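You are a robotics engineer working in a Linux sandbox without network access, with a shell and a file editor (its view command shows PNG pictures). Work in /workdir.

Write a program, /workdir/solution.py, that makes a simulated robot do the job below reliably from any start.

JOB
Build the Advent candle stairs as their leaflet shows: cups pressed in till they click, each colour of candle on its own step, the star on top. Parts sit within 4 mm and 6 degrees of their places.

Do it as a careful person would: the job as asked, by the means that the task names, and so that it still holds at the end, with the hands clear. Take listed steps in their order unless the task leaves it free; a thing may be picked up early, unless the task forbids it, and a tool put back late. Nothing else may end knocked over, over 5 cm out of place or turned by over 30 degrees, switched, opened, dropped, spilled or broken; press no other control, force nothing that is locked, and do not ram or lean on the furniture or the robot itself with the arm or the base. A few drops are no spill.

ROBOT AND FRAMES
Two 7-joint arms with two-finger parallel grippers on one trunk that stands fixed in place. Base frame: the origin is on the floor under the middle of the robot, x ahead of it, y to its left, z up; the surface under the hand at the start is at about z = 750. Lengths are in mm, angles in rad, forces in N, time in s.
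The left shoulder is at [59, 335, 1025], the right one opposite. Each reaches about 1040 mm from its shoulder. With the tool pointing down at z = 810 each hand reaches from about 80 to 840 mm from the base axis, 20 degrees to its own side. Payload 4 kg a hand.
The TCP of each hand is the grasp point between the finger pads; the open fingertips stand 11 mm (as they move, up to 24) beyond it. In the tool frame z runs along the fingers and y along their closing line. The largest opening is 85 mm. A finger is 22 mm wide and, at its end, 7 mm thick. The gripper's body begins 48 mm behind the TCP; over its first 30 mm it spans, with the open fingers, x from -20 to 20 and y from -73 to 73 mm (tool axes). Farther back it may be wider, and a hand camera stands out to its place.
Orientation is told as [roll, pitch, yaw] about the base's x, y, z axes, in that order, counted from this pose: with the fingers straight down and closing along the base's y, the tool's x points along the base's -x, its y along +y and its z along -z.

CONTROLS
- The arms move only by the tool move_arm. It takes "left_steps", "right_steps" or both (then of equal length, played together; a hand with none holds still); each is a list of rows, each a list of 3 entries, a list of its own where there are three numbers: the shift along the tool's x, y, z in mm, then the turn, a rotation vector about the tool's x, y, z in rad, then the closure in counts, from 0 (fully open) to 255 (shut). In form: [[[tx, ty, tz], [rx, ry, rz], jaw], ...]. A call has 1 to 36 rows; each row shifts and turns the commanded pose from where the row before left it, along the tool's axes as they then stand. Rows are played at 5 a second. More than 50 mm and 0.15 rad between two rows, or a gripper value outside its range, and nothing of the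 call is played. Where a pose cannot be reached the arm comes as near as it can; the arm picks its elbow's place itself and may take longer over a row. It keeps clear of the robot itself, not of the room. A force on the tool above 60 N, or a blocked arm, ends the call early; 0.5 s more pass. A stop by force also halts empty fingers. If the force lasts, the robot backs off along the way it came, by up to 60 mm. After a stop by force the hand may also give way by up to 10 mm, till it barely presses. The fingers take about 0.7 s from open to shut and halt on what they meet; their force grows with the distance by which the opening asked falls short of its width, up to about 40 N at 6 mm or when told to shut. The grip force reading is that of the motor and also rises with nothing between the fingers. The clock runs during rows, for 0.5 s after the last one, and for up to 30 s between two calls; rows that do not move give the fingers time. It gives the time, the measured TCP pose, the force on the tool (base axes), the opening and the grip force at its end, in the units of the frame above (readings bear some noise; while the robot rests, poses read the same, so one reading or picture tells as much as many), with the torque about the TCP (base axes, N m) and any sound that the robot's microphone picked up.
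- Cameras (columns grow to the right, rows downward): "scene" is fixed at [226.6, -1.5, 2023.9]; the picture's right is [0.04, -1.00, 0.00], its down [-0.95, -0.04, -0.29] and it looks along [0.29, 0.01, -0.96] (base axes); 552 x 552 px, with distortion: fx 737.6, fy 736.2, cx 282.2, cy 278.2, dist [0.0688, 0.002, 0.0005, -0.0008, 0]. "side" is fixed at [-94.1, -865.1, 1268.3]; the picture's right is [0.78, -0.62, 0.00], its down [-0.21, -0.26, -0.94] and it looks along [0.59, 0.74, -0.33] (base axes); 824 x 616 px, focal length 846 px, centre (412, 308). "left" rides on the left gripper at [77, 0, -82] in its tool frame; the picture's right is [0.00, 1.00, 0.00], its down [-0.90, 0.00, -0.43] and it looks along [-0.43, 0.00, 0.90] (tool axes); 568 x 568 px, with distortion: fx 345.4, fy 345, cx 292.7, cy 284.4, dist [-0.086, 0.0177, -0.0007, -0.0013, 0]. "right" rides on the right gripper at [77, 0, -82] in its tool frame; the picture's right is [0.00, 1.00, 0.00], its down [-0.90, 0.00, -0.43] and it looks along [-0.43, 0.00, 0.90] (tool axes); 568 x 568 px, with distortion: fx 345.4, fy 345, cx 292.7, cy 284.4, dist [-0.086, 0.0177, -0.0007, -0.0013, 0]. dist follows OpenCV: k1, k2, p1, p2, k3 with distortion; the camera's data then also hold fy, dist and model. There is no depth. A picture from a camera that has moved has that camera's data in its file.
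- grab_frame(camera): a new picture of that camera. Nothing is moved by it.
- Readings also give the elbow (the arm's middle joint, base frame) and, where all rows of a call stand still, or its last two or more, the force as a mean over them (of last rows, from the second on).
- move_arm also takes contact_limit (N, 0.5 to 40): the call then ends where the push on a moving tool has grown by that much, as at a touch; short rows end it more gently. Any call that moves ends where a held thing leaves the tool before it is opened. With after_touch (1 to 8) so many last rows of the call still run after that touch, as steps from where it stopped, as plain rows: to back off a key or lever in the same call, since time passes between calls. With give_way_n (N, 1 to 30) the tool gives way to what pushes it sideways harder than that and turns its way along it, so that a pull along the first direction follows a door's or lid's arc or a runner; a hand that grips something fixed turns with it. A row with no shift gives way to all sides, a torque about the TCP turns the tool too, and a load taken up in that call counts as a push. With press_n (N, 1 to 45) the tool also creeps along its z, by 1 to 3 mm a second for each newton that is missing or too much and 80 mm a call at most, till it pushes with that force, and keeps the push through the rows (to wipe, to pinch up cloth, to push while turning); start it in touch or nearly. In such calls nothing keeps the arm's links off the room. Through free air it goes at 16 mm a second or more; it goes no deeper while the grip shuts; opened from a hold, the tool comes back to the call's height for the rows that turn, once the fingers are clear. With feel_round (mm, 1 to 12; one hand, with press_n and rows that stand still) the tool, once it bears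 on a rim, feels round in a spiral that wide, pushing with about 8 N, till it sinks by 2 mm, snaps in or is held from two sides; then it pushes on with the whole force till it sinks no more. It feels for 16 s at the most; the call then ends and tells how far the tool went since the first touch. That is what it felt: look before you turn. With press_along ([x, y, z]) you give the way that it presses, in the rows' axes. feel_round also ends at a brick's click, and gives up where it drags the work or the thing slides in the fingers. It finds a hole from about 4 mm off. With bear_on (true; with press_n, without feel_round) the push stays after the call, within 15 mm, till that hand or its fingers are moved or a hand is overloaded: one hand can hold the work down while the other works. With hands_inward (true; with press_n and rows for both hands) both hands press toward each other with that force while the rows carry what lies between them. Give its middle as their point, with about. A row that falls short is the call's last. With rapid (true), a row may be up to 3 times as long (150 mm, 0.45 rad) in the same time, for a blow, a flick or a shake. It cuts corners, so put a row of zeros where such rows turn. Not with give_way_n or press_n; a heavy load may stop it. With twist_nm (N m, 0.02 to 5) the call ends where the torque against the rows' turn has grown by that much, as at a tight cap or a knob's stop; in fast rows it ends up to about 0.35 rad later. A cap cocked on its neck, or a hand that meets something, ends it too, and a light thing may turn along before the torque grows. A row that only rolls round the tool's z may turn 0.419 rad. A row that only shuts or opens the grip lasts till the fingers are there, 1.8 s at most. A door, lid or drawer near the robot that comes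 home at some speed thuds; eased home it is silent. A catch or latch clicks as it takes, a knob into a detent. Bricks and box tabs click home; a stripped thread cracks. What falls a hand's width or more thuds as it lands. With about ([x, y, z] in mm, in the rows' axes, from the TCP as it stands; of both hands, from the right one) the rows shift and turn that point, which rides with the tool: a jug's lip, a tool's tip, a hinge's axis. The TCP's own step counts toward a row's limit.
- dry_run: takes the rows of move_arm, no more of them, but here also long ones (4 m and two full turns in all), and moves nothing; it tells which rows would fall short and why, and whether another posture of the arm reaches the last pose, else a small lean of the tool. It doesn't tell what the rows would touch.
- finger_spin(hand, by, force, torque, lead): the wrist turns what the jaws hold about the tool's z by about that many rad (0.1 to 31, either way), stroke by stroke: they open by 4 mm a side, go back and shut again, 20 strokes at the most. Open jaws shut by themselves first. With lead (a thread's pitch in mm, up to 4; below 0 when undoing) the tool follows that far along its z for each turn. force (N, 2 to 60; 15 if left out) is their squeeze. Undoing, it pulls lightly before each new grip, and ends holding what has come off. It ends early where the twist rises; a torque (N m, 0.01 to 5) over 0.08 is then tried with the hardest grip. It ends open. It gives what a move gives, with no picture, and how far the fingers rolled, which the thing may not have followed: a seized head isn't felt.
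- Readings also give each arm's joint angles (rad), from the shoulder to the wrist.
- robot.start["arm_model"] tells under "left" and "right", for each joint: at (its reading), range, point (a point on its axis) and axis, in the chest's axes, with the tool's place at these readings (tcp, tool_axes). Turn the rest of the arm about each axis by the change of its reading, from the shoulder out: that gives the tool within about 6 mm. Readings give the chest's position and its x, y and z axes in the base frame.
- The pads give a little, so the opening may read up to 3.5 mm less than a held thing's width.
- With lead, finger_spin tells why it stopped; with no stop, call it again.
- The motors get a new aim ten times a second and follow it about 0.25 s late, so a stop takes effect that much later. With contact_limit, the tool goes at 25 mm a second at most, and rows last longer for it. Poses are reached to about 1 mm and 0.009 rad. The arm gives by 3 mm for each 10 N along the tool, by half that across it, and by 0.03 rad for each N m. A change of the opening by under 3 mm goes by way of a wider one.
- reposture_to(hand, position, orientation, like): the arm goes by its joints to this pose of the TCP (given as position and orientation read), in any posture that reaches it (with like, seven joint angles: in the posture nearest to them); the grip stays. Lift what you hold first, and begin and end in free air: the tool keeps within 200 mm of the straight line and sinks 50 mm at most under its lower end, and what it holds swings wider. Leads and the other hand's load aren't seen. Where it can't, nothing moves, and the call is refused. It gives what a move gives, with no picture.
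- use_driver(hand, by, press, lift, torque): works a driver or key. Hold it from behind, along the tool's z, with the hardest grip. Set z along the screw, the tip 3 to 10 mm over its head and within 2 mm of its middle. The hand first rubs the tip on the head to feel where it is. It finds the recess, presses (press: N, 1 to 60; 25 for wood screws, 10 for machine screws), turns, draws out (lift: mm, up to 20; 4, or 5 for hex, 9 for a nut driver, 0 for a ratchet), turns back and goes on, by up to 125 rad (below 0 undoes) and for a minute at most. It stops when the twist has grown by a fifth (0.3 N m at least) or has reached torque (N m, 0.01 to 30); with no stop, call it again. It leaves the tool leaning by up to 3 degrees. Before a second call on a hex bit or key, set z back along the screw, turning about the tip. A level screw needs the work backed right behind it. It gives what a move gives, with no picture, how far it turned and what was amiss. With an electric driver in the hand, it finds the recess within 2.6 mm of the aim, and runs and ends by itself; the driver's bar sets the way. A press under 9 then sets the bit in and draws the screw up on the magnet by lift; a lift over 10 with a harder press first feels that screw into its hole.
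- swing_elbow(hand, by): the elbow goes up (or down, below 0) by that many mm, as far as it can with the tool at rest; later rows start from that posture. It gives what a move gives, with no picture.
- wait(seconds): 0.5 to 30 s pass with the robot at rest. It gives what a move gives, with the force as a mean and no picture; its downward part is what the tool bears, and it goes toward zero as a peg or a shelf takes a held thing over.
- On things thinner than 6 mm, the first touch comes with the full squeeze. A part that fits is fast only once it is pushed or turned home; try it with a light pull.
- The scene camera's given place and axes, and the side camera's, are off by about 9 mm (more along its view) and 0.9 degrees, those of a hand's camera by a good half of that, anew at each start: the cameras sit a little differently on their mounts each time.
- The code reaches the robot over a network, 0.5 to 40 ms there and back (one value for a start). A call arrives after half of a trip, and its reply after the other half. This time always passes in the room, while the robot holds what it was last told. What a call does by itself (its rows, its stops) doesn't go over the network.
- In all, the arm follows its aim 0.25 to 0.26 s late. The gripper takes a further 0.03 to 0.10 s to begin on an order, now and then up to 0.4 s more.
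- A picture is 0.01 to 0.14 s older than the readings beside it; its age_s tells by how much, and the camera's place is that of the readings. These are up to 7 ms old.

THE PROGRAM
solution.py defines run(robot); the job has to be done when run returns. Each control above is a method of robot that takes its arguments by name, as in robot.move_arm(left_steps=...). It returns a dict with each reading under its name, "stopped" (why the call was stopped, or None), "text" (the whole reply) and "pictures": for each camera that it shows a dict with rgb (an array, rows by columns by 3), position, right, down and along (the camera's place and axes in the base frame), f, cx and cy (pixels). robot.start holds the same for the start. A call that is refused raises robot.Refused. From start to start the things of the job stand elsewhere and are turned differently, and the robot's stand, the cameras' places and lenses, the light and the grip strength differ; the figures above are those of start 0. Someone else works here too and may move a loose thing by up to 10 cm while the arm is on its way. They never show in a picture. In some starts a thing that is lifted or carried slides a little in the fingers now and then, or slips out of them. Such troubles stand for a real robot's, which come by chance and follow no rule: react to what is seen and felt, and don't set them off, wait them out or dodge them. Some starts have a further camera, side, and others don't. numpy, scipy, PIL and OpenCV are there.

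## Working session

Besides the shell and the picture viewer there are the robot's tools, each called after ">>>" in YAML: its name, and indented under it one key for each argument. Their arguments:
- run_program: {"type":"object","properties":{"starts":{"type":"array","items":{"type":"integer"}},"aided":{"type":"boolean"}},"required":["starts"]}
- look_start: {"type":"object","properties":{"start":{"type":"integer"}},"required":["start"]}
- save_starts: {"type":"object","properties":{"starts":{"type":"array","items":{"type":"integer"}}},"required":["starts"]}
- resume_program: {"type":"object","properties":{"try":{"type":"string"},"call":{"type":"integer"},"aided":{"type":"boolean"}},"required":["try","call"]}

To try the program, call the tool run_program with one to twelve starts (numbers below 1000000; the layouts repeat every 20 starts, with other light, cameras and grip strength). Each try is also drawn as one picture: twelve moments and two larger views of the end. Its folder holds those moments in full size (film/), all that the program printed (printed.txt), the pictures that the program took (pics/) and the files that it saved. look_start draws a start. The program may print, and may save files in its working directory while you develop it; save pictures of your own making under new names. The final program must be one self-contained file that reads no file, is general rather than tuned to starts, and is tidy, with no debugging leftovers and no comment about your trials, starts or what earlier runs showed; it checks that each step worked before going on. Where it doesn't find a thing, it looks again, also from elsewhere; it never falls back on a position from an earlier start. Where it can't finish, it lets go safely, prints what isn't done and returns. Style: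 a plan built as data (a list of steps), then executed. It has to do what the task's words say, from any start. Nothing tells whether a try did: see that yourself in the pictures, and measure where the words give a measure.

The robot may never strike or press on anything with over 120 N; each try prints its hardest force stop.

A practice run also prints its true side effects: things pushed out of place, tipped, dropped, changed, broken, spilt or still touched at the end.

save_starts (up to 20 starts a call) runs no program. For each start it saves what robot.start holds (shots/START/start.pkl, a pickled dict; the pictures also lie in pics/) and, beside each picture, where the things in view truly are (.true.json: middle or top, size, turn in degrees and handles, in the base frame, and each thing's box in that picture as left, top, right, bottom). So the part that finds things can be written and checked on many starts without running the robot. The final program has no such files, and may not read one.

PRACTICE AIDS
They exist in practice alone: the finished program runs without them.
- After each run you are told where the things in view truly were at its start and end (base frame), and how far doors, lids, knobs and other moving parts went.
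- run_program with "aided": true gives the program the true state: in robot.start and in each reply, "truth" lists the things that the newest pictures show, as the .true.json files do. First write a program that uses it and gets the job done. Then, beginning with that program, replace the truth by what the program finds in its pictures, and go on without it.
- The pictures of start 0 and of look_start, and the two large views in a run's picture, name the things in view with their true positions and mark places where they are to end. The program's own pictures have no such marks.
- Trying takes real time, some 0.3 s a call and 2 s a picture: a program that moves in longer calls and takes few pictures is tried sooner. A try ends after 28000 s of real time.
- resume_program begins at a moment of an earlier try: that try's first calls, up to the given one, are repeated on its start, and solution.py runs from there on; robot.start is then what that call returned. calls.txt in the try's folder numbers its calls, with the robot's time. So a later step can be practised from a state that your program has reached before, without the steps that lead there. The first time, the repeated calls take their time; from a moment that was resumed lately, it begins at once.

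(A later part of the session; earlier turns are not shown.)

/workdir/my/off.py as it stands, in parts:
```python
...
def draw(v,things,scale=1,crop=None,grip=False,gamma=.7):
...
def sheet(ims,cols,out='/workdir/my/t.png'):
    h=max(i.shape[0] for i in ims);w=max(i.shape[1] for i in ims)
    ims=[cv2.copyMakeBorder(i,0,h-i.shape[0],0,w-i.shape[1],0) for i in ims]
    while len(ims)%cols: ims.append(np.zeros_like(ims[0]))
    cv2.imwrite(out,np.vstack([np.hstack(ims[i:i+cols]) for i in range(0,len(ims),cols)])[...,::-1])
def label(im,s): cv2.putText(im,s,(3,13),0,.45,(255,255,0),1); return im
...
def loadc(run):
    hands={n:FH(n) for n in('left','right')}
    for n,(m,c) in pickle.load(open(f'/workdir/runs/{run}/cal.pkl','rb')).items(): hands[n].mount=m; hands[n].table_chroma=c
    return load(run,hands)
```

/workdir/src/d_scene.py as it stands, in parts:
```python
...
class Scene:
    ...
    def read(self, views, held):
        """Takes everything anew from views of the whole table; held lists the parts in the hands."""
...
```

```bash
cd /workdir; cat src/g_job.py
```

```text
# ---------------------------------------------------------------- the job

# Poses of the left hand as (x, y, z, yaw); the right hand takes their mirror images.
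PARKED = (310, 530, 1100, 0.8)
OVERVIEW = [(370, 300, 1120, 0.3), (370, 90, 1120, 0.0), (530, 200, 1100, 0.1)]
FURTHER_VIEWS = [(330, 500, 1100, 1.1), (560, 440, 1080, 1.6), (560, 40, 1080, 1.3), (330, 130, 1080, 2.2)]
VARIATIONS = [(0, 0, 0, 0), (30, -25, -25, 0.15), (-20, 25, -15, -0.15)]
ROUND_THE_HOLDER = [(-10, 60, 980, 0.0), (-50, 70, 930, 1.0), (-60, 70, 950, 2.0)]
# Sideways offsets at which a part is tried in its socket, one after the other.
PROBES = [(0, 0), (0, 0), (1.3, 0), (-1.3, 0), (0, 1.3), (0, -1.3)]
TOUCH = 4.0
CLICK_FORCES = (16.0, 28.0, 38.0)
ATTEMPTS = 10


def describe(step):
    kind, colour, index = step
    return f"{colour + ' ' if colour else ''}{kind} on step {index + 1}"


class Job:
    def __init__(self, robot):
        readings = dict(robot.start)
        self.robot, self.scene = robot, Scene()
        self.hands = [Hand(robot, name, readings) for name in ("left", "right")]
        self.calibrated, self.in_doubt = False, True
        self.offsets = itertools.cycle(np.array(VARIATIONS))

    # ------------------------------------------------------------ getting about

    def travel(self, hand, goal, opening=None):
        """Goes to the safe height above the goal; an empty hand takes the opening on its way."""
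        points = body(opening or hand.opening, hand.load)
        path = route(self.scene, hand, hand.pose, goal, points)
        if path[0][2, 3] > hand.pose[2, 3] + 3:
            hand.move([shifted(hand.pose, min(24, path[0][2, 3] - hand.pose[2, 3]) * UP), path[0]], 22)
        if opening and not hand.load:
            hand.set_opening(opening)
        hand.move(path[1:])

    def park(self, hand):
        home = hand.station(*PARKED)
        if np.linalg.norm((hand.pose - home)[:3, 3]) > 15:
            self.travel(hand, home, WIDE)

    def make_way_for(self, hand):
        self.park(next(other for other in self.hands if other is not hand))

    def back_off(self):
        """Brings both hands up and aside, in their usual posture."""
        for hand in sorted(self.hands, key=lambda hand: hand.pose[2, 3]):
            hand.play(rows_along(hand.pose, [raised(self.scene, hand.pose, body(hand.opening, hand.load))], hand.jaw, 20, 1))
            home = hand.station(*PARKED)
            if hand.reaches(route(self.scene, hand, hand.pose, home, body(hand.opening, hand.load))):
                self.park(hand)
            else:
                high = shifted(hand.pose, [min(0, 450 - hand.pose[0, 3]), 0, max(0, 1090 - hand.pose[2, 3])])
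                hand.play(rows_along(hand.pose, [high], hand.jaw, 45, 1))
            hand.straighten(home)

    # ------------------------------------------------------------ looking

    def views_from(self, stations):
        """Pictures from the poses that stations(hand) gives, as far as they are in reach."""
        views = []
        for hand in self.hands:
            for goal in stations(hand):
                points = body(WIDE, hand.load)
                if (self.scene.crowding(apply(raised(self.scene, goal, points), points)) < 1
                        and hand.reaches(route(self.scene, hand, hand.pose, goal, points))):
                    self.make_way_for(hand)
                    self.travel(hand, goal, WIDE)
                    views.append(hand.look())
            self.park(hand)
        return views

    def calibrate_cameras(self, views):
        """Finds out how the cameras sit on the hands, from views of the holder from all round."""
        def adjust(holder, views, reach):
            seen = [(view, tracked(holder, [view], [], reach, 8)) for view in views]
            seen = [(view, alone) for view, alone in seen if support(alone, [view]) > 0.5]
            if len({view.hand for view, _ in seen}) < 2:
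                raise Trouble("the holder is not in view of both hands")
            good, alone = map(list, zip(*seen))
            return calibrate(good, calibrate(good, [holder], [], alone), [])[0], good

        for hand in self.hands:
            hand.mount = pose()
        found = [(find_fixture("holder", [view], [], 5), view) for view in views[1::len(OVERVIEW)] + views[2::len(OVERVIEW)]]
        found = [(support(holder, [view]), holder) for holder, view in found if holder]
        if not found:
            raise Trouble("the holder is not in view")
        holder = max(found, key=lambda pair: pair[0])[1]
        holder = adjust(holder.at(upright(*holder.pose[:2, 3], yaw_of(holder.pose))), views, 24)[0]
        self.scene.leaflets = find_leaflets(views)
        x, y = holder.pose[:2, 3]
        close = self.views_from(lambda hand: [hand.station(x + dx, hand.side * y + dy, z, yaw)
                                              for dx, dy, z, yaw in ROUND_THE_HOLDER])
        holder, good = adjust(holder, views + close, 8)
        if sum(view in good and support(holder, [view]) > 0.5 for view in close) < len(close) - 1:
            raise Trouble("the views of the holder do not agree")
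        self.scene.fixtures, self.scene.leaflets, self.calibrated = {"holder": holder}, [], True

    def survey(self, step):
        """Looks the table over, and from further places if what the step needs is not seen."""
        self.back_off()
        offset = next(self.offsets)
        views = self.views_from(lambda hand: [hand.station(*station + offset) for station in OVERVIEW])
        if not self.calibrated:
            self.calibrate_cameras(views)
        held = [part for hand in self.hands for part in hand.held]
        self.scene.read(views, held)
        if not self.has_all_for(step):
            views += self.views_from(lambda hand: [hand.station(*station + offset) for station in FURTHER_VIEWS])
            self.scene.read(views, held)
        if not self.has_all_for(step):
            self.examine(Thing(step[0], pose(), step[1]), views)
        if not self.has_all_for(step):
            raise Trouble(f"what is needed for the {describe(step)} is not in view")
        self.in_doubt = False

    def examine(self, wanted, views):
        """Takes close looks at likely places, for a part that may lean on something."""
        for spot in self.scene.spots(wanted, views, 3):
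            hand = self.hands[int(spot[1] < 0)]
            ring_round = [hand.station(spot[0] - 15 * np.cos(yaw), hand.side * spot[1] - 15 * np.sin(yaw), 0, yaw)
                          for yaw in (0.3, 1.3, 2.3, 3.3)]
            close = self.views_from(lambda other: ring_round if other is hand else [])
            known = self.scene.known()
            if len(close) > 1:
                part = max((find(wanted, spot, close, known) for find in (find_resting, find_leaning)),
                           key=lambda part: likelihood(part, close, known))
                if self.scene.credit(part, close) > CONVINCING:
                    self.scene.parts.append(part)
                    self.scene.clutter = find_clutter(views, self.scene.known())
                    return

    def see_again(self, hand, part):
        """Finds the part that the hand is heading for in a new picture."""
        views, scene = [hand.look()], self.scene
        if part.seat and not scene.follow(part.seat.fixture, views):
            raise Trouble(f"the {part.seat.fixture} is no longer there")
        others = scene.known(part)
        if part.seat:
            again = refined(part, views, others, [0.7, 0.7, 0.2, 0.015, 0.015, 0], (3, 2))
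        else:
            again = searched(part, views, others, [part.pose], lattice((8, 1), (8, 1), (0, 1)) @ part.pose[:3, :3])[0]
            again = refined(again, views, others, [2, 2, 0, 0, 0, 0 if is_round(part.kind, part.tilt) else 0.1], (5, 3, 2))
        if (evidence if part.seat else likelihood)(again, views, others) < CONVINCING - 0.05:
            scene.refuted.append(part.middle)
            raise Trouble(f"the {part.kind} is not where it was seen")
        part.pose = again.pose

    def see_load(self, hand, socket, adjust=True):
        """Checks the held part and the fixture below it in a new picture; tells whether the part is clear."""
        view, load = hand.look(), hand.load
        views = [view.in_tool_frame()]
        others = [part.at(inverse(hand.pose) @ part.pose) for part in self.scene.parts]
        down = -UP @ hand.held[0].pose[:3, :3]
        kept = refined(load, views, others, [0.5, 0.4, 0.6, 0.008, 0.012, 0.004], (3, 2))
        slid = searched(load, views, others, [load.pose], np.arange(-8, 26, 0.4)[:, None] * down)[0]
        slid = refined(slid, views, others, [0.8, 0.4, 1.5, 0.008, 0.025, 0.004], (4, 3, 2))
        gain = support(slid, views, others, down) - support(kept, views, others, down)
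        if np.linalg.norm(slid.middle - kept.middle) > 1.5 and gain > (0.12 if adjust else 0.2):
            hand.load = kept = slid
        elif adjust:
            hand.load = kept
        if socket and not self.scene.follow(socket.fixture, [view], hand.held):
            raise Trouble(f"the {socket.fixture} is no longer there")
        return support(kept, views, others) > CONVINCING

    def measure_load(self, hand):
        """Finds a part that may have swivelled in the fingers, from pictures against several backgrounds."""
        start, views = hand.pose, []
        for shift in ((0, 0, 0), (-45, 0, 0), (-90, 0, 0)):
            self.travel(hand, shifted(start, shift))
            views.append(hand.look().in_tool_frame())
        load, pinch = hand.load, (0, 0, hand.grip.height)
        frames = [nudged(load.pose, np.r_[0, 0, 0, 0, swivel, 0], pinch) for swivel in lattice((1.0, 0.05))[:, 0]]
        shifts = (lattice((12, 1.5), (0, 1), (20, 1.5)) + [0, 0, 8]) @ load.pose[:3, :3]
        trials = [refined(trial, views, [], [3, 0.5, 3, 0.02, 0.08, 0.02], (5, 3, 2, 2))
                  for trial in searched(load, views, [], frames, shifts, keep=5)]
        best = max(trials, key=lambda trial: support(trial, views))
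        if support(best, views) > support(load, views) + 0.08:
            hand.load = best

    # ------------------------------------------------------------ handling

    def plan_transfer(self, parts, sockets):
        """One of the parts with a way to move it, which is None if the fingers get round none of them."""
        for part in parts:
            planner = Planner(self.scene, self.hands, part)
            for goals in planner.goal_lists(sockets):
                for transfer in planner.transfers(goals, 12):
                    self.make_way_for(transfer.hand)
                    if transfer.hand.reaches(planner.path(transfer)):
                        return part, transfer
        return parts[0], None

    def plan_placing(self, hand, sockets):
        planner, points = Planner(self.scene, self.hands, hand.held[0]), body(hand.opening, hand.load)
        self.make_way_for(hand)
        for goals in planner.goal_lists(sockets):
            options = planner.placings(hand, hand.grip, hand.load.pose, goals)
            options.sort(key=lambda option: option[0] + 0.3 * abs(option[2] - hand.winding(hand.pose)))
            for _, goal, _ in options[:8]:
                tool = goal.pose @ inverse(hand.load.pose)
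                if hand.reaches([*route(self.scene, hand, hand.pose, tool, points), tool]):
                    return goal
        raise Trouble(f"there is no way to put the {hand.load.kind} down")

    def pick(self, part, transfer):
        """Grips a part; tells whether it did, or needs a new plan."""
        hand, grip, planned = transfer.hand, transfer.grip, part.pose

        def stance():
            return part.pose @ inverse(planned) @ transfer.stance

        def grasp():
            return stance() @ inverse(transfer.hold)

        aim = grasp()
        hand.tried.append(aim)
        self.travel(hand, aim, grip.opening)
        self.see_again(hand, part)
        if np.linalg.norm((grasp() - aim)[:3, 3]) > 8 or not hand.reaches([grasp()]):
            return False
        if hand.feel(shifted(grasp(), 3 * UP), TOUCH + 1, 12):
            raise Trouble(f"the hand met something on its way to the {part.kind}")
        self.see_again(hand, part)
        hand.settle(grasp(), (0, 0, fingertip(grip.width)))
        hold = inverse(hand.pose) @ stance()
        hand.work_fingers(SHUT)
        if not -4 < hand.opening - grip.width < 2.5:
            hand.work_fingers(grip.opening)
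            raise Trouble(f"the fingers did not close on the {part.kind} as they should")
        pinch, across = (0, 0, grip.height), hold[:3, :3] @ turn([0, 0, grip.roll])[:, 1]
        centring = np.r_[0, -apply(hold, pinch)[1], 0, swing(across, [0, 1, 0])]
        hand.load, hand.grip = Thing(part.kind, nudged(hold, centring, pinch), part.colour), grip
        self.scene.parts.remove(part)
        return True

    def release(self, hand):
        """Opens the fingers and lifts the hand clear; gives the part as it was left."""
        (part,), hand.load = hand.held, None
        self.scene.parts.append(part)
        hand.work_fingers(hand.grip.width + 10)
        hand.move([shifted(hand.pose, 15 * UP), raised(self.scene, hand.pose, body(hand.opening))], 22)
        return part

    def set_down(self, hand, goal):
        tool = goal.pose @ inverse(hand.load.pose)
        self.travel(hand, tool)
        self.see_load(hand, None, False)
        drop = apply(hand.pose @ hand.load.pose, part_skin(hand.load.kind))[:, 2].min() - TABLE
        if not hand.feel(shifted(hand.pose, (8 - drop) * UP), TOUCH, 12):
            hand.feel(shifted(hand.pose, -25 * UP), TOUCH - 1, 1.5)
        self.release(hand)
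        self.in_doubt = True

    def insert(self, hand, goal):
        """Brings the load into a socket and presses it home; tells whether it did, or needs a new plan."""
        socket = goal.socket

        def seat():
            return self.scene.seat(socket) @ upright(0, 0, goal.turn, 0)

        def tool_at(height, offset=(0, 0)):
            return shifted(seat(), [*offset, height]) @ inverse(hand.load.pose)

        def height():
            return hand.held[0].pose[2, 3] - seat()[2, 3]

        planned = tool_at(0)
        hand.tried.append(planned)
        self.travel(hand, planned)
        if not self.see_load(hand, socket):
            self.measure_load(hand)
            self.travel(hand, planned)
        if (np.linalg.norm((tool_at(0) - planned)[:3]) > 8 or angle(tool_at(0)[:3, 2], planned[:3, 2]) > 0.1
                or not hand.reaches([tool_at(0)])):
            return False
        if hand.feel(tool_at(socket.depth + 6), TOUCH + 1, 12):
            raise Trouble(f"the {socket.kind} met something above the {socket.fixture}")
        hand.heard_click = False
        for offset in PROBES:
            self.see_load(hand, socket, False)
            hand.settle(tool_at(socket.depth + 3, offset), hand.load.pose[:3, 3])
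            hand.feel(shifted(hand.pose, -height() * UP), TOUCH, 1.5)
            if height() < socket.depth - 2.5 and self.press_home(hand, socket, height):
                break
            hand.move([shifted(hand.pose, (socket.depth + 6 - height()) * UP)], 6)
        else:
            raise Trouble(f"the {socket.kind} does not go into the {socket.fixture}")
        part = self.release(hand)
        part.pose, part.seat = seat(), socket
        self.see_again(hand, part)
        return True

    def press_home(self, hand, socket, height):
        """Pushes a part that has entered its socket all the way in; a cup in the holder has to click."""
        def push(force):
            return hand.feel(shifted(hand.pose, -(max(height(), 0) + 4 + 0.8 * force) * UP), force, 1.5)

        if socket[:2] != ("holder", "cup"):
            return push(2 * TOUCH) and -6 < height() < socket.depth / 2
        for force in CLICK_FORCES:
            if not hand.heard_click:
                push(force)
        if hand.heard_click:
            self.scene.clicked.add(socket)
        return hand.heard_click

    def shove(self, part):
        """Brings a part that the fingers cannot get round into the open."""
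        for _, hand, start, way, on_top in [] if part.seat else Planner(self.scene, self.hands, part).shoves()[:12]:
            self.make_way_for(hand)
            if hand.reaches([*route(self.scene, hand, hand.pose, start, body(SHUT)), start, shifted(start, way)]):
                break
        else:
            raise Trouble(f"there is no way to take hold of the {part.kind}")
        hand.tried.append(start)
        self.travel(hand, start, SHUT)
        if hand.feel(shifted(start, 5 * UP), TOUCH + 1, 12):
            raise Trouble(f"the hand met something on its way to the {part.kind}")
        hand.settle(start, (0, 0, fingertip(SHUT)))
        if on_top:
            rows = hand.rest(6) + rows_along(start, [shifted(start, way)], hand.jaw, 4, 1) + hand.rest(2)
            hand.play(rows, press_n=TOUCH)
        else:
            hand.feel(shifted(start, way), TOUCH + 1, 3)
        self.in_doubt = True

    # ------------------------------------------------------------ the steps

    def candidates(self, step):
        """The parts that could serve a step: the one in its socket, or else the free ones, from the low end on."""
        kind, colour, index = step
        parts = [part for part in self.scene.parts if (part.kind, part.colour) == (kind, colour)]
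        inside = [part for part in parts if part.seat == holder_socket(kind, index)]
        free = [part for part in parts if part.seat not in self.scene.clicked]
        return inside or sorted(free, key=lambda part: part.middle @ self.scene.fixtures["holder"].pose[:3, 0])

    def is_done(self, step):
        kind, colour, index = step
        part = self.scene.part_in(holder_socket(kind, index))
        return (bool(part) and part.colour == colour and self.scene.is_home(part)
                and (kind != "cup" or part.seat in self.scene.clicked))

    def has_all_for(self, step):
        return "holder" in self.scene.fixtures and bool(self.candidates(step) or any(hand.load for hand in self.hands))

    def advance(self, step):
        """Does the next thing that brings a step nearer to being done."""
        socket = holder_socket(step[0], step[2])
        hand = next((hand for hand in self.hands if hand.load), None)
        if hand:
            wanted = [socket] if (hand.load.kind, hand.load.colour) == step[:2] else []
            goal = self.plan_placing(hand, wanted + self.scene.free_sockets(hand.load.kind))
        else:
            part, transfer = self.plan_transfer(self.candidates(step), [socket, *self.scene.free_sockets(socket.kind)])
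            if not transfer:
                return self.shove(part)
            if not self.pick(part, transfer):
                return
            hand, goal = transfer.hand, transfer.goal
            if part.seat == socket and socket.kind == "cup" and self.scene.is_home(part):
                hand.heard_click = False
                self.press_home(hand, socket, lambda: 0)
                self.scene.clicked.add(socket)
                self.release(hand).seat = socket
                return
        (self.insert if goal.socket else self.set_down)(hand, goal)

    def carry_out(self, step):
        """Works at a step until it is seen to be done; tells whether it is."""
        for _ in range(ATTEMPTS):
            try:
                if self.in_doubt or not self.has_all_for(step):
                    self.survey(step)
                if not self.is_done(step):
                    self.advance(step)
                if self.is_done(step) and not self.in_doubt:
                    return True
            except (Trouble, self.robot.Refused) as trouble:
                print(f"{describe(step)}: {trouble}")
                self.in_doubt = True
        return False

    def let_go(self):
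        """Puts down whatever is still held, and brings the hands clear."""
        for hand in self.hands:
            try:
                if hand.load:
                    self.set_down(hand, self.plan_placing(hand, []))
                self.park(hand)
            except (Trouble, self.robot.Refused) as trouble:
                print(f"clearing up: {trouble}")


def run(robot):
    job = Job(robot)
    finished = all(job.carry_out(step) for step in PLAN)
    if finished:
        job.in_doubt = True
        finished = all(job.carry_out(step) for step in PLAN)
    job.let_go()
    if finished:
        print("The candle stairs are built.")
    else:
        print("Not done:", ", ".join(describe(step) for step in PLAN if not job.is_done(step)) or "the last check")
```

```bash
cd /workdir; cat my/dev.py my/off.py my/ed.py my/lg.sh my/show.py my/drop.py my/which.py my/resume.py my/mkres.py
```

```text
# ======== development hooks (not part of the final program)
import pickle as _pk, time as _tm, traceback as _tb, sys as _sys
np.set_printoptions(precision=2, suppress=True, linewidth=200)
_LOG = open("log.txt", "w"); _SHOTS = []; _J = {}
def _log(*a):
    print(f"[{_J['job'].hands[0].readings['t']:6.1f}]", *a, file=_LOG, flush=True)
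def _wrap(cls, name, before=None, after=None):
    f = getattr(cls, name)
    def g(self, *a, **k):
        if before: before(self, *a, **k)
        t = _tm.process_time()
        r = f(self, *a, **k)
        if after: after(self, r, _tm.process_time() - t, *a, **k)
        return r
    setattr(cls, name, g)
_NAME = {"cup": "candle cup", "candle": "advent candle", "star": "wooden star", "holder": "stepped holder"}
def _truth(thing):
    T = [t for t in _J.get("truth") or [] if t["name"] == _NAME.get(thing.kind, thing.kind)]
    if not T: return ""
    t = min(T, key=lambda t: np.linalg.norm(np.array(t["centre"]) - thing.middle))
    return f"err {thing.middle - t['centre']} tilt {np.degrees(thing.tilt):.1f}/{t['tilt']}"
class _Robot:
    def __init__(s, r): s.r = r; s.start = r.start; s.Refused = r.Refused
    def __getattr__(s, n):
        def call(**k):
            r = getattr(s.r, n)(**k)
            if r.get("truth"): _J["truth"] = r["truth"]
            extra = [l[:150] for l in r["text"].split("\n") if not l.startswith(("left_", "right_", "chest", "t:", "left joint", "right joint")) and "as much as was asked" not in l]
            if n == "grab_frame":
                rd = _J["job"].hands[0].readings
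                f = _sys._getframe(2); tag = f.f_code.co_name
                if tag == "g": tag = _sys._getframe(3).f_code.co_name
                _SHOTS.append((tag, k["camera"], r, {a: b for a, b in rd.items() if a not in ("pictures", "truth", "text", "arm_model")}))
            elif n == "dry_run":
                if "every row is in reach" not in r["text"]: _log("  dry:", r["text"][:230].replace("\n", " | "))
            elif extra: _log("  ", n, extra)
            return r
        return call
def _feel(h, r, dt, goal, force, stride):
    _log(f"   feel {force} stop={r} left {goal[:3,3]-h.pose[:3,3]} F{h.readings[h.name+'_wrist_force']} w{h.opening}", f"bottom {h.held[0].pose[:3,3]}" if h.load else "")
_wrap(Hand, "feel", after=_feel)
_wrap(Hand, "settle", after=lambda h, r, dt, goal, point=(0,0,0): _log("   settle", apply(goal, point) - apply(h.pose, point)))
_wrap(Hand, "work_fingers", after=lambda h, r, dt, o: _log("   fingers", o, h.opening, h.readings[h.name + "_finger_force"]))
def _lastview(j, hand):
    return [_J["view"]]
_wrap(Hand, "look", after=lambda h, r, dt: _J.__setitem__("view", r))
def _again0(j, hand, part): _J["p0"] = part.pose.copy()
_wrap(Job, "see_again", _again0, lambda j, r, dt, hand, part: _log(f"  again #{len(_SHOTS)-1} {part.kind} d{(part.pose-_J['p0'])[:3,3]} ev {evidence(part,[_J['view']],j.scene.known(part)):.2f}", _truth(part), f"cpu {dt:.1f}"))
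def _load0(j, hand, s, a=True): _J["l0"] = hand.load.pose.copy(); _J["f0"] = s and j.scene.seat(s)
def _load1(j, r, dt, hand, s, a=True):
    f = s and j.scene.fixtures[s.fixture]
    _log(f"  load #{len(_SHOTS)-1} d{(hand.load.pose-_J['l0'])[:3,3]} r{np.degrees(turn_vector(hand.load.pose[:3,:3]@_J['l0'][:3,:3].T))} sup {support(hand.held[0],[_J['view']]):.2f}", _truth(hand.held[0]),
         f"| seat d{(j.scene.seat(s)-_J['f0'])[:3,3]} sup {support(f,[_J['view']],j.scene.known(f)+hand.held):.2f}" if s else "", f"cpu {dt:.1f}")
_wrap(Job, "see_load", _load0, _load1)
_wrap(Job, "measure_load", lambda j,h: _load0(j,h,None), lambda j,r,dt,h: (_log("MEASURE"),_load1(j,r,dt,h,None)))
def _plan1(j, r, dt, parts, socket):
    p, t = r
    if not t: return _log(f"PLAN none for {p.colour or p.kind} at {p.middle} cpu {dt:.1f}")
    a = t.stance @ inverse(t.hold); b = t.goal.pose @ inverse(t.hold)
    _log(f"PLAN {p.colour or p.kind} at {p.middle} tilt {np.degrees(p.tilt):.0f} -> {t.goal.socket[:3] if t.goal.socket else t.goal.pose[:3,3]} {t.hand.name} cost {t.cost:.1f} w{t.grip.width}/{t.grip.opening} h{t.grip.height:.0f} lean {np.degrees(t.grip.lean):.0f} yaw {lean_and_yaw(a)[1]:.2f}->{lean_and_yaw(b)[1]:.2f} cpu {dt:.1f}")
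_wrap(Job, "plan_transfer", after=_plan1)
_wrap(Job, "plan_placing", after=lambda j, g, dt, *a: _log("PLACING", g.socket[:3] if g.socket else g.pose[:3, 3], f"cpu {dt:.1f}"))
def _read1(s, r, dt, views, held):
    _log(f"READ {len(views)} views to #{len(_SHOTS)-1} cpu {dt:.1f} leaflets {len(s.leaflets)}", {k: (f.pose[:2, 3].round().tolist(), round(float(support(f, views, s.known(f))), 2)) for k, f in s.fixtures.items()})
    _log("    ", "; ".join(f"{p.colour or p.kind} {p.seat[:3:2] if p.seat else p.middle.round()} t{np.degrees(p.tilt):.0f} {(evidence if p.seat else likelihood)(p, views, s.known(p)):.2f}" for p in s.parts))
_wrap(Scene, "read", after=_read1)
_wrap(Job, "calibrate_cameras", after=lambda j, r, dt, v: _log("CAL", [h.mount[:3, 3] for h in j.hands], f"cpu {dt:.1f}"))
_wrap(Job, "shove", after=lambda j, r, dt, p: _log(f"PLAN shoved cpu {dt:.1f}"))
def _cap(j, step):
    j.count = getattr(j, 'count', []) + [step]
    if j.count.count(step) > 4: raise RuntimeError('too many surveys')
_wrap(Job, "survey", _cap)
_wrap(Job, "__init__", lambda j, r: _J.__setitem__("job", j))
_print = print
def print(*a, **k):
    _print(*a, **k)
    if "file" not in k: _log("PRINT", *a)
_run = run
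def run(robot):
    try:
        _run(_Robot(robot))
    except Exception:
        _log(_tb.format_exc()); _print(_tb.format_exc()[-200:])
    finally:
        j = _J["job"]; _log("END")
        for s in _SHOTS: s[2].pop("text", None)
        _pk.dump(_SHOTS, open("shots.pkl", "wb"))
        _pk.dump({h.name: (h.mount, h.table_chroma) for h in j.hands}, open("cal.pkl", "wb"))
import sys,pickle,json,glob,time,os
import numpy as np
np.set_printoptions(precision=2,suppress=True,linewidth=170)
for f in sorted(glob.glob('/workdir/src/*.py')): exec(compile(open(f).read(),f,'exec'))
DOWN_=np.diag([-1.,1.,-1.])
class FH:
    def __init__(s,n): s.name=n; s.mount=np.eye(4)
def load(run,hands=None):
    hands=hands or {n:FH(n) for n in('left','right')}
    out=[]
    for tag,cam,r,L in pickle.load(open(f'/workdir/runs/{run}/shots.pkl','rb')):
        if cam not in hands: continue
        h=hands[cam]; h.pose=pose(L[cam+'_position'],Rotation.from_euler('xyz',L[cam+'_orientation']).as_matrix()@DOWN_); h.opening=L[cam+'_gripper_width']
        v=View(r['pictures'][cam],h); v.tag=tag; v.truth=r.get('truth'); v.raw=r['pictures'][cam]['rgb']; out.append(v)
    return hands,out
KIND={'stepped holder':('holder',0),'cup block':('cup block',0),'candle block':('candle block',90),'star block':('star block',90),'candle cup':('cup',0),'advent candle':('candle',0),'wooden star':('star',0)}
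def true_things(T):
    out=[]
    for t in T:
        if t['name'] in KIND and t['tilt']<5:
            k,o=KIND[t['name']]; out.append(Thing(k,upright(*t['centre'][:2],np.radians(t['yaw']+o),t['centre'][2]-t['size'][2]/2)))
    return out
def start_truth(s):
    T=[]
    for c in('scene','left','right','side'):
        for t in json.load(open(f'/workdir/shots/{s%20}/pics/000_{c}.true.json'))['things']:
            if not any(u['name']==t['name'] and u['centre']==t['centre'] for u in T): T.append(t)
    return T
def draw(v,things,scale=1,crop=None,grip=False,gamma=.7):
    im=cv2.resize((255*(np.clip(v.rgb,0,255)/255.)**gamma).astype(np.uint8),None,fx=scale,fy=scale,interpolation=cv2.INTER_CUBIC)
    for t in things:
        _,px,_=v.contour(t,[o for o in things if o is not t])
        for p in px: cv2.circle(im,tuple(np.round(((p+.5)*scale-.5)*8).astype(int)),6,(255,0,255),-1,cv2.LINE_AA,3)
    if grip:
        for s in v.gripper.shape.solids:
            cv2.polylines(im,[cv2.convexHull(((v.pixels(apply(v.tool,s))+.5)*scale).astype(np.int32))],True,(0,255,255),1)
    if crop is not None:
        x0,y0,x1,y1=[int(c*scale) for c in crop]; P=int(400*scale); im=cv2.copyMakeBorder(im,P,P,P,P,0)[y0+P:y1+P,x0+P:x1+P].copy()
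    return im
def around(v,t,half): 
    c=v.pixels(t.middle).round(); return (c[0]-half,c[1]-half,c[0]+half,c[1]+half)
def sheet(ims,cols,out='/workdir/my/t.png'):
    h=max(i.shape[0] for i in ims);w=max(i.shape[1] for i in ims)
    ims=[cv2.copyMakeBorder(i,0,h-i.shape[0],0,w-i.shape[1],0) for i in ims]
    while len(ims)%cols: ims.append(np.zeros_like(ims[0]))
    cv2.imwrite(out,np.vstack([np.hstack(ims[i:i+cols]) for i in range(0,len(ims),cols)])[...,::-1])
def label(im,s): cv2.putText(im,s,(3,13),0,.45,(255,255,0),1); return im
def bundle(hands,views,things,others=(),reaches=(14,10,6,4,3,2,2),dz=False):
    names=list(hands)
    def unpack(x):
        mounts={n:hands[n].mount@pose(x[6*i:6*i+3],turn(x[6*i+3:6*i+6])) for i,n in enumerate(names)}
        o=6*len(names)
        return mounts,[t.at(nudged(t.pose,[x[o+3*i],x[o+3*i+1],0,0,0,x[o+3*i+2]])) for i,t in enumerate(things)]
    def arrange(x):
        m,ts=unpack(x)
        return [(v,v.given@m[v.hand.name],t,[u for u in ts if u is not t]+list(others)) for v in views for t in ts]
    x=fit_edges(arrange,[4,4,4,.01,.01,.01]*len(names)+[3,3,.03]*len(things),reaches)
    m,ts=unpack(x)
    for n in names: hands[n].mount=m[n]
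    return ts
def setchroma(V):
    for v in V:
        if getattr(v.hand,'table_chroma',None) is None: v.hand.table_chroma=v.table_chroma()
PAL=np.array([(0,80,0),(255,255,255),(150,90,40),(255,220,0),(255,0,0),(0,255,120),(60,60,255)],np.uint8)

def loadc(run):
    hands={n:FH(n) for n in('left','right')}
    for n,(m,c) in pickle.load(open(f'/workdir/runs/{run}/cal.pkl','rb')).items(): hands[n].mount=m; hands[n].table_chroma=c
    return load(run,hands)
def edit(path, *pairs):
    p='/workdir/'+path; s=open(p).read()
    for old,new in pairs:
        if isinstance(old,tuple):
            a=s.index(old[0]); b=s.index(old[1],a) if old[1] else len(s); s=s[:a]+new+s[b:]
        else:
            assert s.count(old)==1,(s.count(old),old); s=s.replace(old,new)
    open(p,'w').write(s)
#!/bin/bash
for r in "$@"; do echo "== $r"; grep -h "DROP\|PRINT\|PLAN\|PLACING\|MEASURE\|left the tool\|^.........     " /workdir/runs/$r/log.txt | sed -E "s/(cup|red|green|blue|yellow|star) \('[a-z ]+', [0-9]\) t[0-3] 0\.[5-9][0-9];? ?//g; s/ cpu [0-9.]+//; s/\('holder', '[a-z]+', ([0-9])\)/H\1/; s/([0-9])\.[0-9]*([] ])/\1\2/g; s/  +/ /g; s/\[ /[/g; s/ yaw .*//; s/PRINT [a-z ]*[0-9]: /! /; s/move_arm.*left the tool.*/SLIP/" | grep -v "finished =\|~~~\|^^^" | grep -v "tilt [0-2] -> H\|\] $\|has slipped\|^\[[0-9][0-9]\] cup" | cut -c1-150; done
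exec(open('/workdir/my/off.py').read())
# usage: run:x,y,z:half:first:last:n   the n nearest views among first..last that show the point
ims=[]
for spec in sys.argv[1:]:
    run,xyz,half,a,b,n=spec.split(':'); hands,V=loadc(run); c=np.array([float(q) for q in xyz.split(',')]); half=int(half)
    idx=sorted([i for i in range(int(a),min(len(V),int(b)+1)) if V[i].shows(c)],key=lambda i:np.linalg.norm(V[i].camera[:3,3]-c))[:int(n)]
    for i in idx:
        v=V[i]; p=v.pixels(c).round(); h=int(half*345/np.linalg.norm(v.camera[:3,3]-c))
        ims.append(label(cv2.resize(draw(v,[],1,(p[0]-h,p[1]-h,p[0]+h,p[1]+h)),(380,380),interpolation=cv2.INTER_CUBIC),f'{run} {i}'))
sheet(ims,min(4,len(ims)))

# ======== development: let go of some parts on their way, to practise recovery
_DROP = {"done": set()}
_travel = Job.travel
def _dropping(j, hand, goal, opening=None):
    load = hand.load
    if load and (load.kind, load.colour) not in _DROP["done"] and (load.colour or load.kind) in DROPS:
        _DROP["done"].add((load.kind, load.colour))
        rng = np.random.default_rng(int(abs(hand.pose[0, 3] * 1000)))
        path = route(j.scene, hand, hand.pose, goal, body(hand.opening, load))
        n = 1 if rng.random() < 0.3 else int(rng.integers(1, len(path) + 1))
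        hand.move(path[:n], 22)
        _log(f"DROP {load.colour or load.kind} at {hand.held[0].middle} step {n}/{len(path)}")
        hand.load = None; hand.work_fingers(hand.grip.width + 6); hand.load = load; hand.work_fingers(0)
    return _travel(j, hand, goal, opening)
Job.travel = _dropping
DROPS = set()
def _choose(j, r):
    rng = np.random.default_rng(int(abs(r.start["left_position"][0] * 977 + r.start["right_position"][1] * 13)))
    DROPS.update(rng.choice(["cup", "red", "yellow", "green", "blue", "star"], 2, replace=False, p=[.25, .12, .12, .12, .14, .25]))
_wrap(Job, "__init__", _choose)

# ======== development: resume with the calibration of an earlier try
_init = Job.__init__
def _resumed(j, robot):
    st = dict(_pk.loads(bytes.fromhex(_ARM))); st.update(robot.start); robot.start = st
    _init(j, robot)
    for h in j.hands:
        h.mount, h.table_chroma = map(np.array, _CAL[h.name])
    j.calibrated = True
    j.scene.clicked = {holder_socket("cup", i) for i in range(_CLICKED)}
Job.__init__ = _resumed
import sys,pickle
run,n,drops=sys.argv[1],int(sys.argv[2]),sys.argv[3:]
st=pickle.load(open(f"/workdir/shots/{int(run.split('start')[1])%20}/start.pkl",'rb'))
cal={k:(m.tolist(),c.tolist()) for k,(m,c) in pickle.load(open(f'/workdir/runs/{run}/cal.pkl','rb')).items()}
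open('/workdir/my/which.py','w').write(f"DROPS={set(drops) or '()'}\n_CLICKED={n}\n_CAL={cal}\n_ARM='{pickle.dumps({'arm_model':st['arm_model']}).hex()}'\n")
```

```bash
cd /workdir; grep -n "PLAN star" -A40 runs/010_start42/log.txt | cut -c1-210 | head -75
```

```text
128:[ 635.6] PLAN star at [ 324.59 -290.74  807.73] tilt 0 -> ('holder', 'star', 4) right cost 6.8 w12/30 h68 lean 7 yaw -1.16->-1.58 cpu 0.9
129-[ 642.0]   again #63 star d[ 0.13 -0.1  -0.02] ev 0.69 err [ 0.74  0.22 -0.29] tilt 0.4/0 cpu 0.3
130-[ 647.9]    feel 5.0 stop=False left [ 1.77 -0.49 -0.65] F[-0.2, -0.1, -0.3] w29.6 
131-[ 647.9]   again #64 star d[-0.04 -0.23  0.  ] ev 0.61 err [ 1.06  0.15 -0.29] tilt 0.8/0 cpu 0.4
132-[ 651.2]    settle [-0.31 -0.   -0.34]
133-[ 652.9]    fingers 0.4 11.9 27.2
134-[ 658.6]   load #65 d[-0.18  0.02 -0.12] r[ 0.06  0.27 -0.02] sup 0.32 err [ 0.45 -1.28  0.6 ] tilt 0.3/3 | seat d[ 0.12 -0.26  0.  ] sup 0.74 cpu 1.3
135-[ 665.0] MEASURE
136-[ 665.0]   load #68 d[-4.92 -0.51  0.02] r[ 0.9  -2.76  0.54] sup 0.46 err [-0.18 -3.83  0.41] tilt 2.8/3  cpu 3.5
137-[ 675.2]    feel 5.0 stop=False left [-0.06  0.36  1.45] F[0.2, 0.5, -0.3] w11.9 bottom [ 532.17 -280.02  826.55]
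138-[ 675.2]   load #69 d[0. 0. 0.] r[0. 0. 0.] sup 0.50 err [ 0.04 -2.99  2.55] tilt 0.2/3 | seat d[-0.09  0.46  0.  ] sup 0.73 cpu 1.1
139-[ 680.1]    settle [ 0.13  0.63 -1.15]
140-[ 681.5]    feel 4.0 stop=True left [  0.1   -0.5  -18.05] F[1.1, -0.4, 1.3] w11.9 bottom [ 531.49 -279.28  824.05]
141-[ 682.5]   load #70 d[0. 0. 0.] r[0. 0. 0.] sup 0.52 err [ 0.11 -2.96  2.45] tilt 0.2/3 | seat d[ 0.14 -0.39  0.  ] sup 0.71 cpu 1.1
142-[ 686.5]    settle [-0.43  0.34 -0.45]
143-[ 687.7]    feel 4.0 stop=True left [ -0.1    0.   -18.25] F[-0.4, 0.6, 0.5] w11.9 bottom [ 532.39 -279.88  824.25]
144-[ 688.7]   load #71 d[0. 0. 0.] r[0. 0. 0.] sup 0.36 err [ 0.31 -2.86  2.85] tilt 0.2/3 | seat d[-0.25  0.32  0.  ] sup 0.71 cpu 1.1
145-[ 691.7]    settle [ 0.04  0.45 -0.75]
146-[ 692.8]    feel 4.0 stop=True left [  0.1   -0.2  -18.35] F[-0.6, 0.6, -0.4] w11.9 bottom [ 532.7  -279.47  824.35]
147-[ 693.7]   load #72 d[0. 0. 0.] r[0. 0. 0.] sup 0.50 err [ 0.23 -2.94  2.54] tilt 0.3/3 | seat d[ 0.41 -0.11  0.  ] sup 0.73 cpu 0.9
148-[ 695.6]    settle [ 0.55 -0.02  0.24]
149-[ 697.0]    feel 4.0 stop=True left [ -0.4    0.6  -18.26] F[-0.9, 0.9, 0.0] w11.9 bottom [ 530.65 -279.77  824.25]
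150-[ 697.9]   load #73 d[-1.59 -0.61  6.57] r[ 0.38 -0.33 -0.04] sup 0.65 err [ 0.24 -3.26 -4.81] tilt 0.6/3 | seat d[-0.23 -0.02  0.  ] sup 0.73 cpu 0.8
151-[ 700.6]    settle [-0.14 -0.06  0.01]
152-[ 702.8]    feel 4.0 stop=True left [ -0.1    0.6  -11.29] F[0.1, 0.0, 0.6] w11.9 bottom [ 532.11 -278.6   817.29]
153-[ 704.5]    feel 8.0 stop=True left [  0.2    0.1  -21.59] F[0.1, -0.1, 1.8] w11.9 bottom [ 531.91 -278.7   817.19]
154-[ 705.6]   load #74 d[0. 0. 0.] r[0. 0. 0.] sup 0.55 err [ 0.37 -2.94 -4.41] tilt 0.4/4 | seat d[ 0.03 -0.23  0.  ] sup 0.72 cpu 1.0
155-[ 709.4]    settle [-0.19 -0.21  0.3 ]
156-[ 711.5]    feel 4.0 stop=True left [ -0.2   0.  -11.3] F[0.2, -0.4, 0.0] w11.9 bottom [ 532.2  -280.68  817.3 ]
157-[ 712.9]    feel 8.0 stop=True left [ -0.1  -0.1 -21.7] F[-0.3, -0.3, 0.8] w11.9 bottom [ 532.3  -280.58  817.3 ]
158-[ 714.0] PRINT star on step 5: the star does not go into the holder
159-[ 745.4] READ 6 views to #80 cpu 18.0 leaflets 3 {'holder': ([533.0, -183.0], 0.71), 'star block': ([362.0, -274.0], 0.74), 'candle block': ([381.0, 123.0], 0.77), 'cup block': ([310.0, -80.0], 0.86)}
160-[ 745.4]      cup ('holder', 0) t0 0.48; cup ('holder', 1) t0 0.65; cup ('holder', 2) t0 0.63; cup ('holder', 3) t0 0.55; red ('holder', 0) t1 0.56; yellow ('holder', 1) t1 0.75; green ('holder', 2) t1 0.76
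161-[ 745.4] PLACING ('holder', 'star', 4) cpu 0.1
162-[ 772.1]   load #81 d[-0.37 -0.2  -0.37] r[ 0.3  -0.01 -0.09] sup 0.71 err [ 0.43  3.85 -4.32] tilt 0.6/3 | seat d[-1.01  0.03  0.  ] sup 0.75 cpu 1.0
163-[ 778.5]    feel 5.0 stop=False left [-0.64  0.33 -0.89] F[0.0, -0.2, 0.6] w11.9 bottom [ 531.73 -279.    828.89]
164-[ 778.5]   load #82 d[0. 0. 0.] r[0. 0. 0.] sup 0.64 err [-0.42  3.93 -4.11] tilt 0.2/3 | seat d[ 0.26 -0.1   0.  ] sup 0.66 cpu 1.0
165-[ 780.5]    settle [0.15 0.41 0.71]
166-[ 782.6]    feel 4.0 stop=True left [  0.1   -0.4  -11.39] F[-0.5, 0.7, 0.8] w11.9 bottom [ 530.97 -278.92  817.39]
167-[ 784.1]    feel 8.0 stop=True left [ -0.1   -0.3  -21.79] F[0.2, -0.2, 0.8] w11.9 bottom [ 531.07 -278.62  817.39]
168-[ 785.3]   load #83 d[0. 0. 0.] r[0. 0. 0.] sup 0.62 err [-0.15  3.98 -4.11] tilt 0.3/4 | seat d[-0.01  0.22  0.  ] sup 0.60 cpu 1.0
--
226:[1022.3] PLAN star at [ 618.75 -366.59  756.  ] tilt 90 -> [ 420. -164.  756.] right cost 49.6 w35/48 h32 lean -53 yaw 2.54->1.57 cpu 36.5
227-[1058.5]   again #113 star d[-1.35 -1.43  0.  ] ev 0.69 err [-0.61 -1.02  0.  ] tilt 90.0/90 cpu 0.4
228-[1067.1]    feel 5.0 stop=False left [0.38 1.32 0.2 ] F[0.2, -1.6, 3.3] w48.0 
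229-[1067.1]   again #114 star d[-0.03 -0.27  0.  ] ev 0.51 err [-0.49 -1.08  0.  ] tilt 90.0/90 cpu 0.3
230-[1071.2]    settle [ 0.2   0.66 -0.61]
231-[1072.7]    fingers 0.4 35.3 26.2
232-[1079.0]   load #115 d[0. 0. 0.] r[0. 0. 0.] sup 0.35 err [-0.06 -0.02 -0.63] tilt 90.3/90  cpu 0.3
233-[1087.3]    feel 4.0 stop=False left [0.3  1.4  0.25] F[1.0, -0.4, -0.1] w35.3 bottom [ 420.73 -163.42  764.19]
234-[1089.4]    feel 3.0 stop=True left [ -0.3   0.7 -17. ] F[0.0, -0.5, 0.7] w35.3 bottom [ 421.07 -164.08  756.11]
235-[1090.9]    fingers 45 45.0 0.1
236-[1094.1] Traceback (most recent call last):
237-  File "solution.py", line 1880, in run
238-    _run(_Robot(robot))
239-    ~~~~^^^^^^^^^^^^^^^
240-  File "solution.py", line 1789, in run
241-    finished = all(job.carry_out(step) for step in PLAN)
242-  File "solution.py", line 1789, in <genexpr>
243-    finished = all(job.carry_out(step) for step in PLAN)
244-                   ~~~~~~~~~~~~~^^^^^^
245-  File "solution.py", line 1766, in carry_out
246-    self.survey(step)
247-    ~~~~~~~~~~~^^^^^^
248-  File "solution.py", line 1809, in g
249-    if before: before(self, *a, **k)
250-               ~~~~~~^^^^^^^^^^^^^^^
251-  File "solution.py", line 1870, in _cap
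252-    if j.count.count(step) > 4: raise RuntimeError('too many surveys')
253-                                ^^^^^^^^^^^^^^^^^^^^^^^^^^^^^^^^^^^^^^
254-RuntimeError: too many surveys
255-
256-[1094.1] END
```

```bash
cd /workdir; grep -h "load #" runs/00[4-9]*/log.txt runs/010*/log.txt | wc -l; for r in runs/007* runs/010*; do echo $r; awk '/PLAN star/{f=1} /PLAN (cup|red|green|blue|yellow)/{f=0} f&&/load #/' $r/log.txt | cut -c1-130 | head -3; done
```

```text
358
runs/007_start31
[ 520.3]   load #63 d[-0.49 -0.31  0.16] r[ 0.26 -0.3  -0.02] sup 0.51 err [-0.03  1.18 -0.75] tilt 0.6/1 | seat d[ 0.56 -0.29  0.
[ 525.8]   load #64 d[0. 0. 0.] r[0. 0. 0.] sup 0.35 err [-0.16  1.5  -0.15] tilt 0.2/1 | seat d[ 0.46 -0.02  0.  ] sup 0.73 cpu 0
[ 530.4]   load #65 d[0. 0. 0.] r[0. 0. 0.] sup 0.24 err [-0.57  1.19  0.25] tilt 0.2/1 | seat d[-0.26 -0.09  0.  ] sup 0.73 cpu 0
runs/007_start32
[ 542.0]   load #67 d[-0.16  0.02  0.4 ] r[-0.35 -0.2  -0.05] sup 0.52 err [-0.07 -0.82 -0.36] tilt 0.7/0 | seat d[-0.05 -0.25  0.
[ 547.4]   load #68 d[0. 0. 0.] r[0. 0. 0.] sup 0.53 err [-0.36 -0.5   0.45] tilt 0.5/1 | seat d[-0.09  0.08  0.  ] sup 0.63 cpu 0
runs/007_start33
[ 609.5]   load #77 d[-0.72 -0.58  6.75] r[0.09 0.41 0.04] sup 0.52 err [-0.4  -0.24 -0.81] tilt 0.7/1 | seat d[-0.07  0.19  0.  ]
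[ 614.7]   load #78 d[0. 0. 0.] r[0. 0. 0.] sup 0.40 err [-0.63 -0.38 -0.51] tilt 0.0/1 | seat d[-0.01 -0.11  0.  ] sup 0.73 cpu 0
runs/007_start38
[ 531.3]   load #70 d[-0.4  -0.19  0.07] r[-0.19 -0.24 -0.  ] sup 0.45 err [-0.55  0.27  0.81] tilt 0.4/1 | seat d[ 0.22 -0.1   0.
[ 536.8]   load #71 d[0. 0. 0.] r[0. 0. 0.] sup 0.41 err [-0.44  0.22  0.21] tilt 0.3/1 | seat d[-0.09 -0.28  0.  ] sup 0.74 cpu 0
runs/010_start40
runs/010_start41
[ 708.3]   load #70 d[ 0.   -0.01  0.17] r[-0.04 -0.13  0.04] sup 0.49 err [ 0.18 -0.42  0.11] tilt 0.1/1 | seat d[-0.1   0.19  0.
[ 714.2]   load #71 d[0. 0. 0.] r[0. 0. 0.] sup 0.46 err [ 0.58 -0.62 -0.59] tilt 0.1/1 | seat d[ 0.12 -0.02  0.  ] sup 0.74 cpu 1
runs/010_start42
[ 658.6]   load #65 d[-0.18  0.02 -0.12] r[ 0.06  0.27 -0.02] sup 0.32 err [ 0.45 -1.28  0.6 ] tilt 0.3/3 | seat d[ 0.12 -0.26  0.
[ 665.0]   load #68 d[-4.92 -0.51  0.02] r[ 0.9  -2.76  0.54] sup 0.46 err [-0.18 -3.83  0.41] tilt 2.8/3  cpu 3.5
[ 675.2]   load #69 d[0. 0. 0.] r[0. 0. 0.] sup 0.50 err [ 0.04 -2.99  2.55] tilt 0.2/3 | seat d[-0.09  0.46  0.  ] sup 0.73 cpu 1
runs/010_start43
runs/010_start44
[ 788.6]   load #77 d[ 0.06 -0.06  0.  ] r[-0.16  0.27 -0.02] sup 0.36 err [-0.07 -0.15  0.48] tilt 0.3/1 | seat d[-0.68 -0.19  0.
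[ 795.1]   load #80 d[-9.02 -0.22 -3.12] r[ 0.27 -7.32 -0.04] sup 0.39 err [-1.84 -3.64  1.55] tilt 7.0/1  cpu 3.6
[ 802.2]   load #81 d[-0.    0.03 -0.03] r[0.04 0.06 0.03] sup 0.47 err [-2.09 -3.43  1.07] tilt 0.1/6 | seat d[-0.03 -0.31  0.  ]
runs/010_start45
[ 701.4]   load #76 d[-0.41 -0.11 -0.01] r[ 0.13 -0.03 -0.05] sup 0.40 err [-0.41 -0.13  0.83] tilt 0.1/0 | seat d[-0.06 -0.03  0.
[ 707.1]   load #79 d[-7.84 -0.82 10.92] r[ -0.13 -12.49  -0.41] sup 0.46 err [ 3.02 -1.19  1.09] tilt 12.4/0  cpu 4.3
[ 714.7]   load #80 d[ 0.31  0.02 -0.04] r[ 0.03  0.15 -0.01] sup 0.43 err [ 3.6  -1.76 -0.52] tilt 0.1/12 | seat d[0.07 0.41 0.  
runs/010_start46
runs/010_start48
runs/010_start50
runs/010_start54
[ 727.7]   load #73 d[-0.13 -0.43  0.13] r[ 0.03 -0.19  0.02] sup 0.68 err [ 0.33  0.54 -0.1 ] tilt 0.5/0 | seat d[-0.01  0.01  0.
[ 734.1]   load #74 d[0. 0. 0.] r[0. 0. 0.] sup 0.66 err [0.01 0.82 0.13] tilt 0.7/1 | seat d[-0.16  0.07  0.  ] sup 0.77 cpu 0.7
```

```bash
cd /workdir; cat > my/t.py <<'E'
exec(open('/workdir/my/off.py').read())
ims=[]
for run,idx in (('010_start42',(64,65,66,69)),('010_start44',(76,77,79,81))):
    hands,V=loadc(run)
    for i in idx:
        v=V[i]
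        ims.append(label(draw(v,[],1.5,(130,200,450,520)),f'{run} {i}'))
sheet(ims,4)
E
python3 my/t.py
```

```text
(no output)
```

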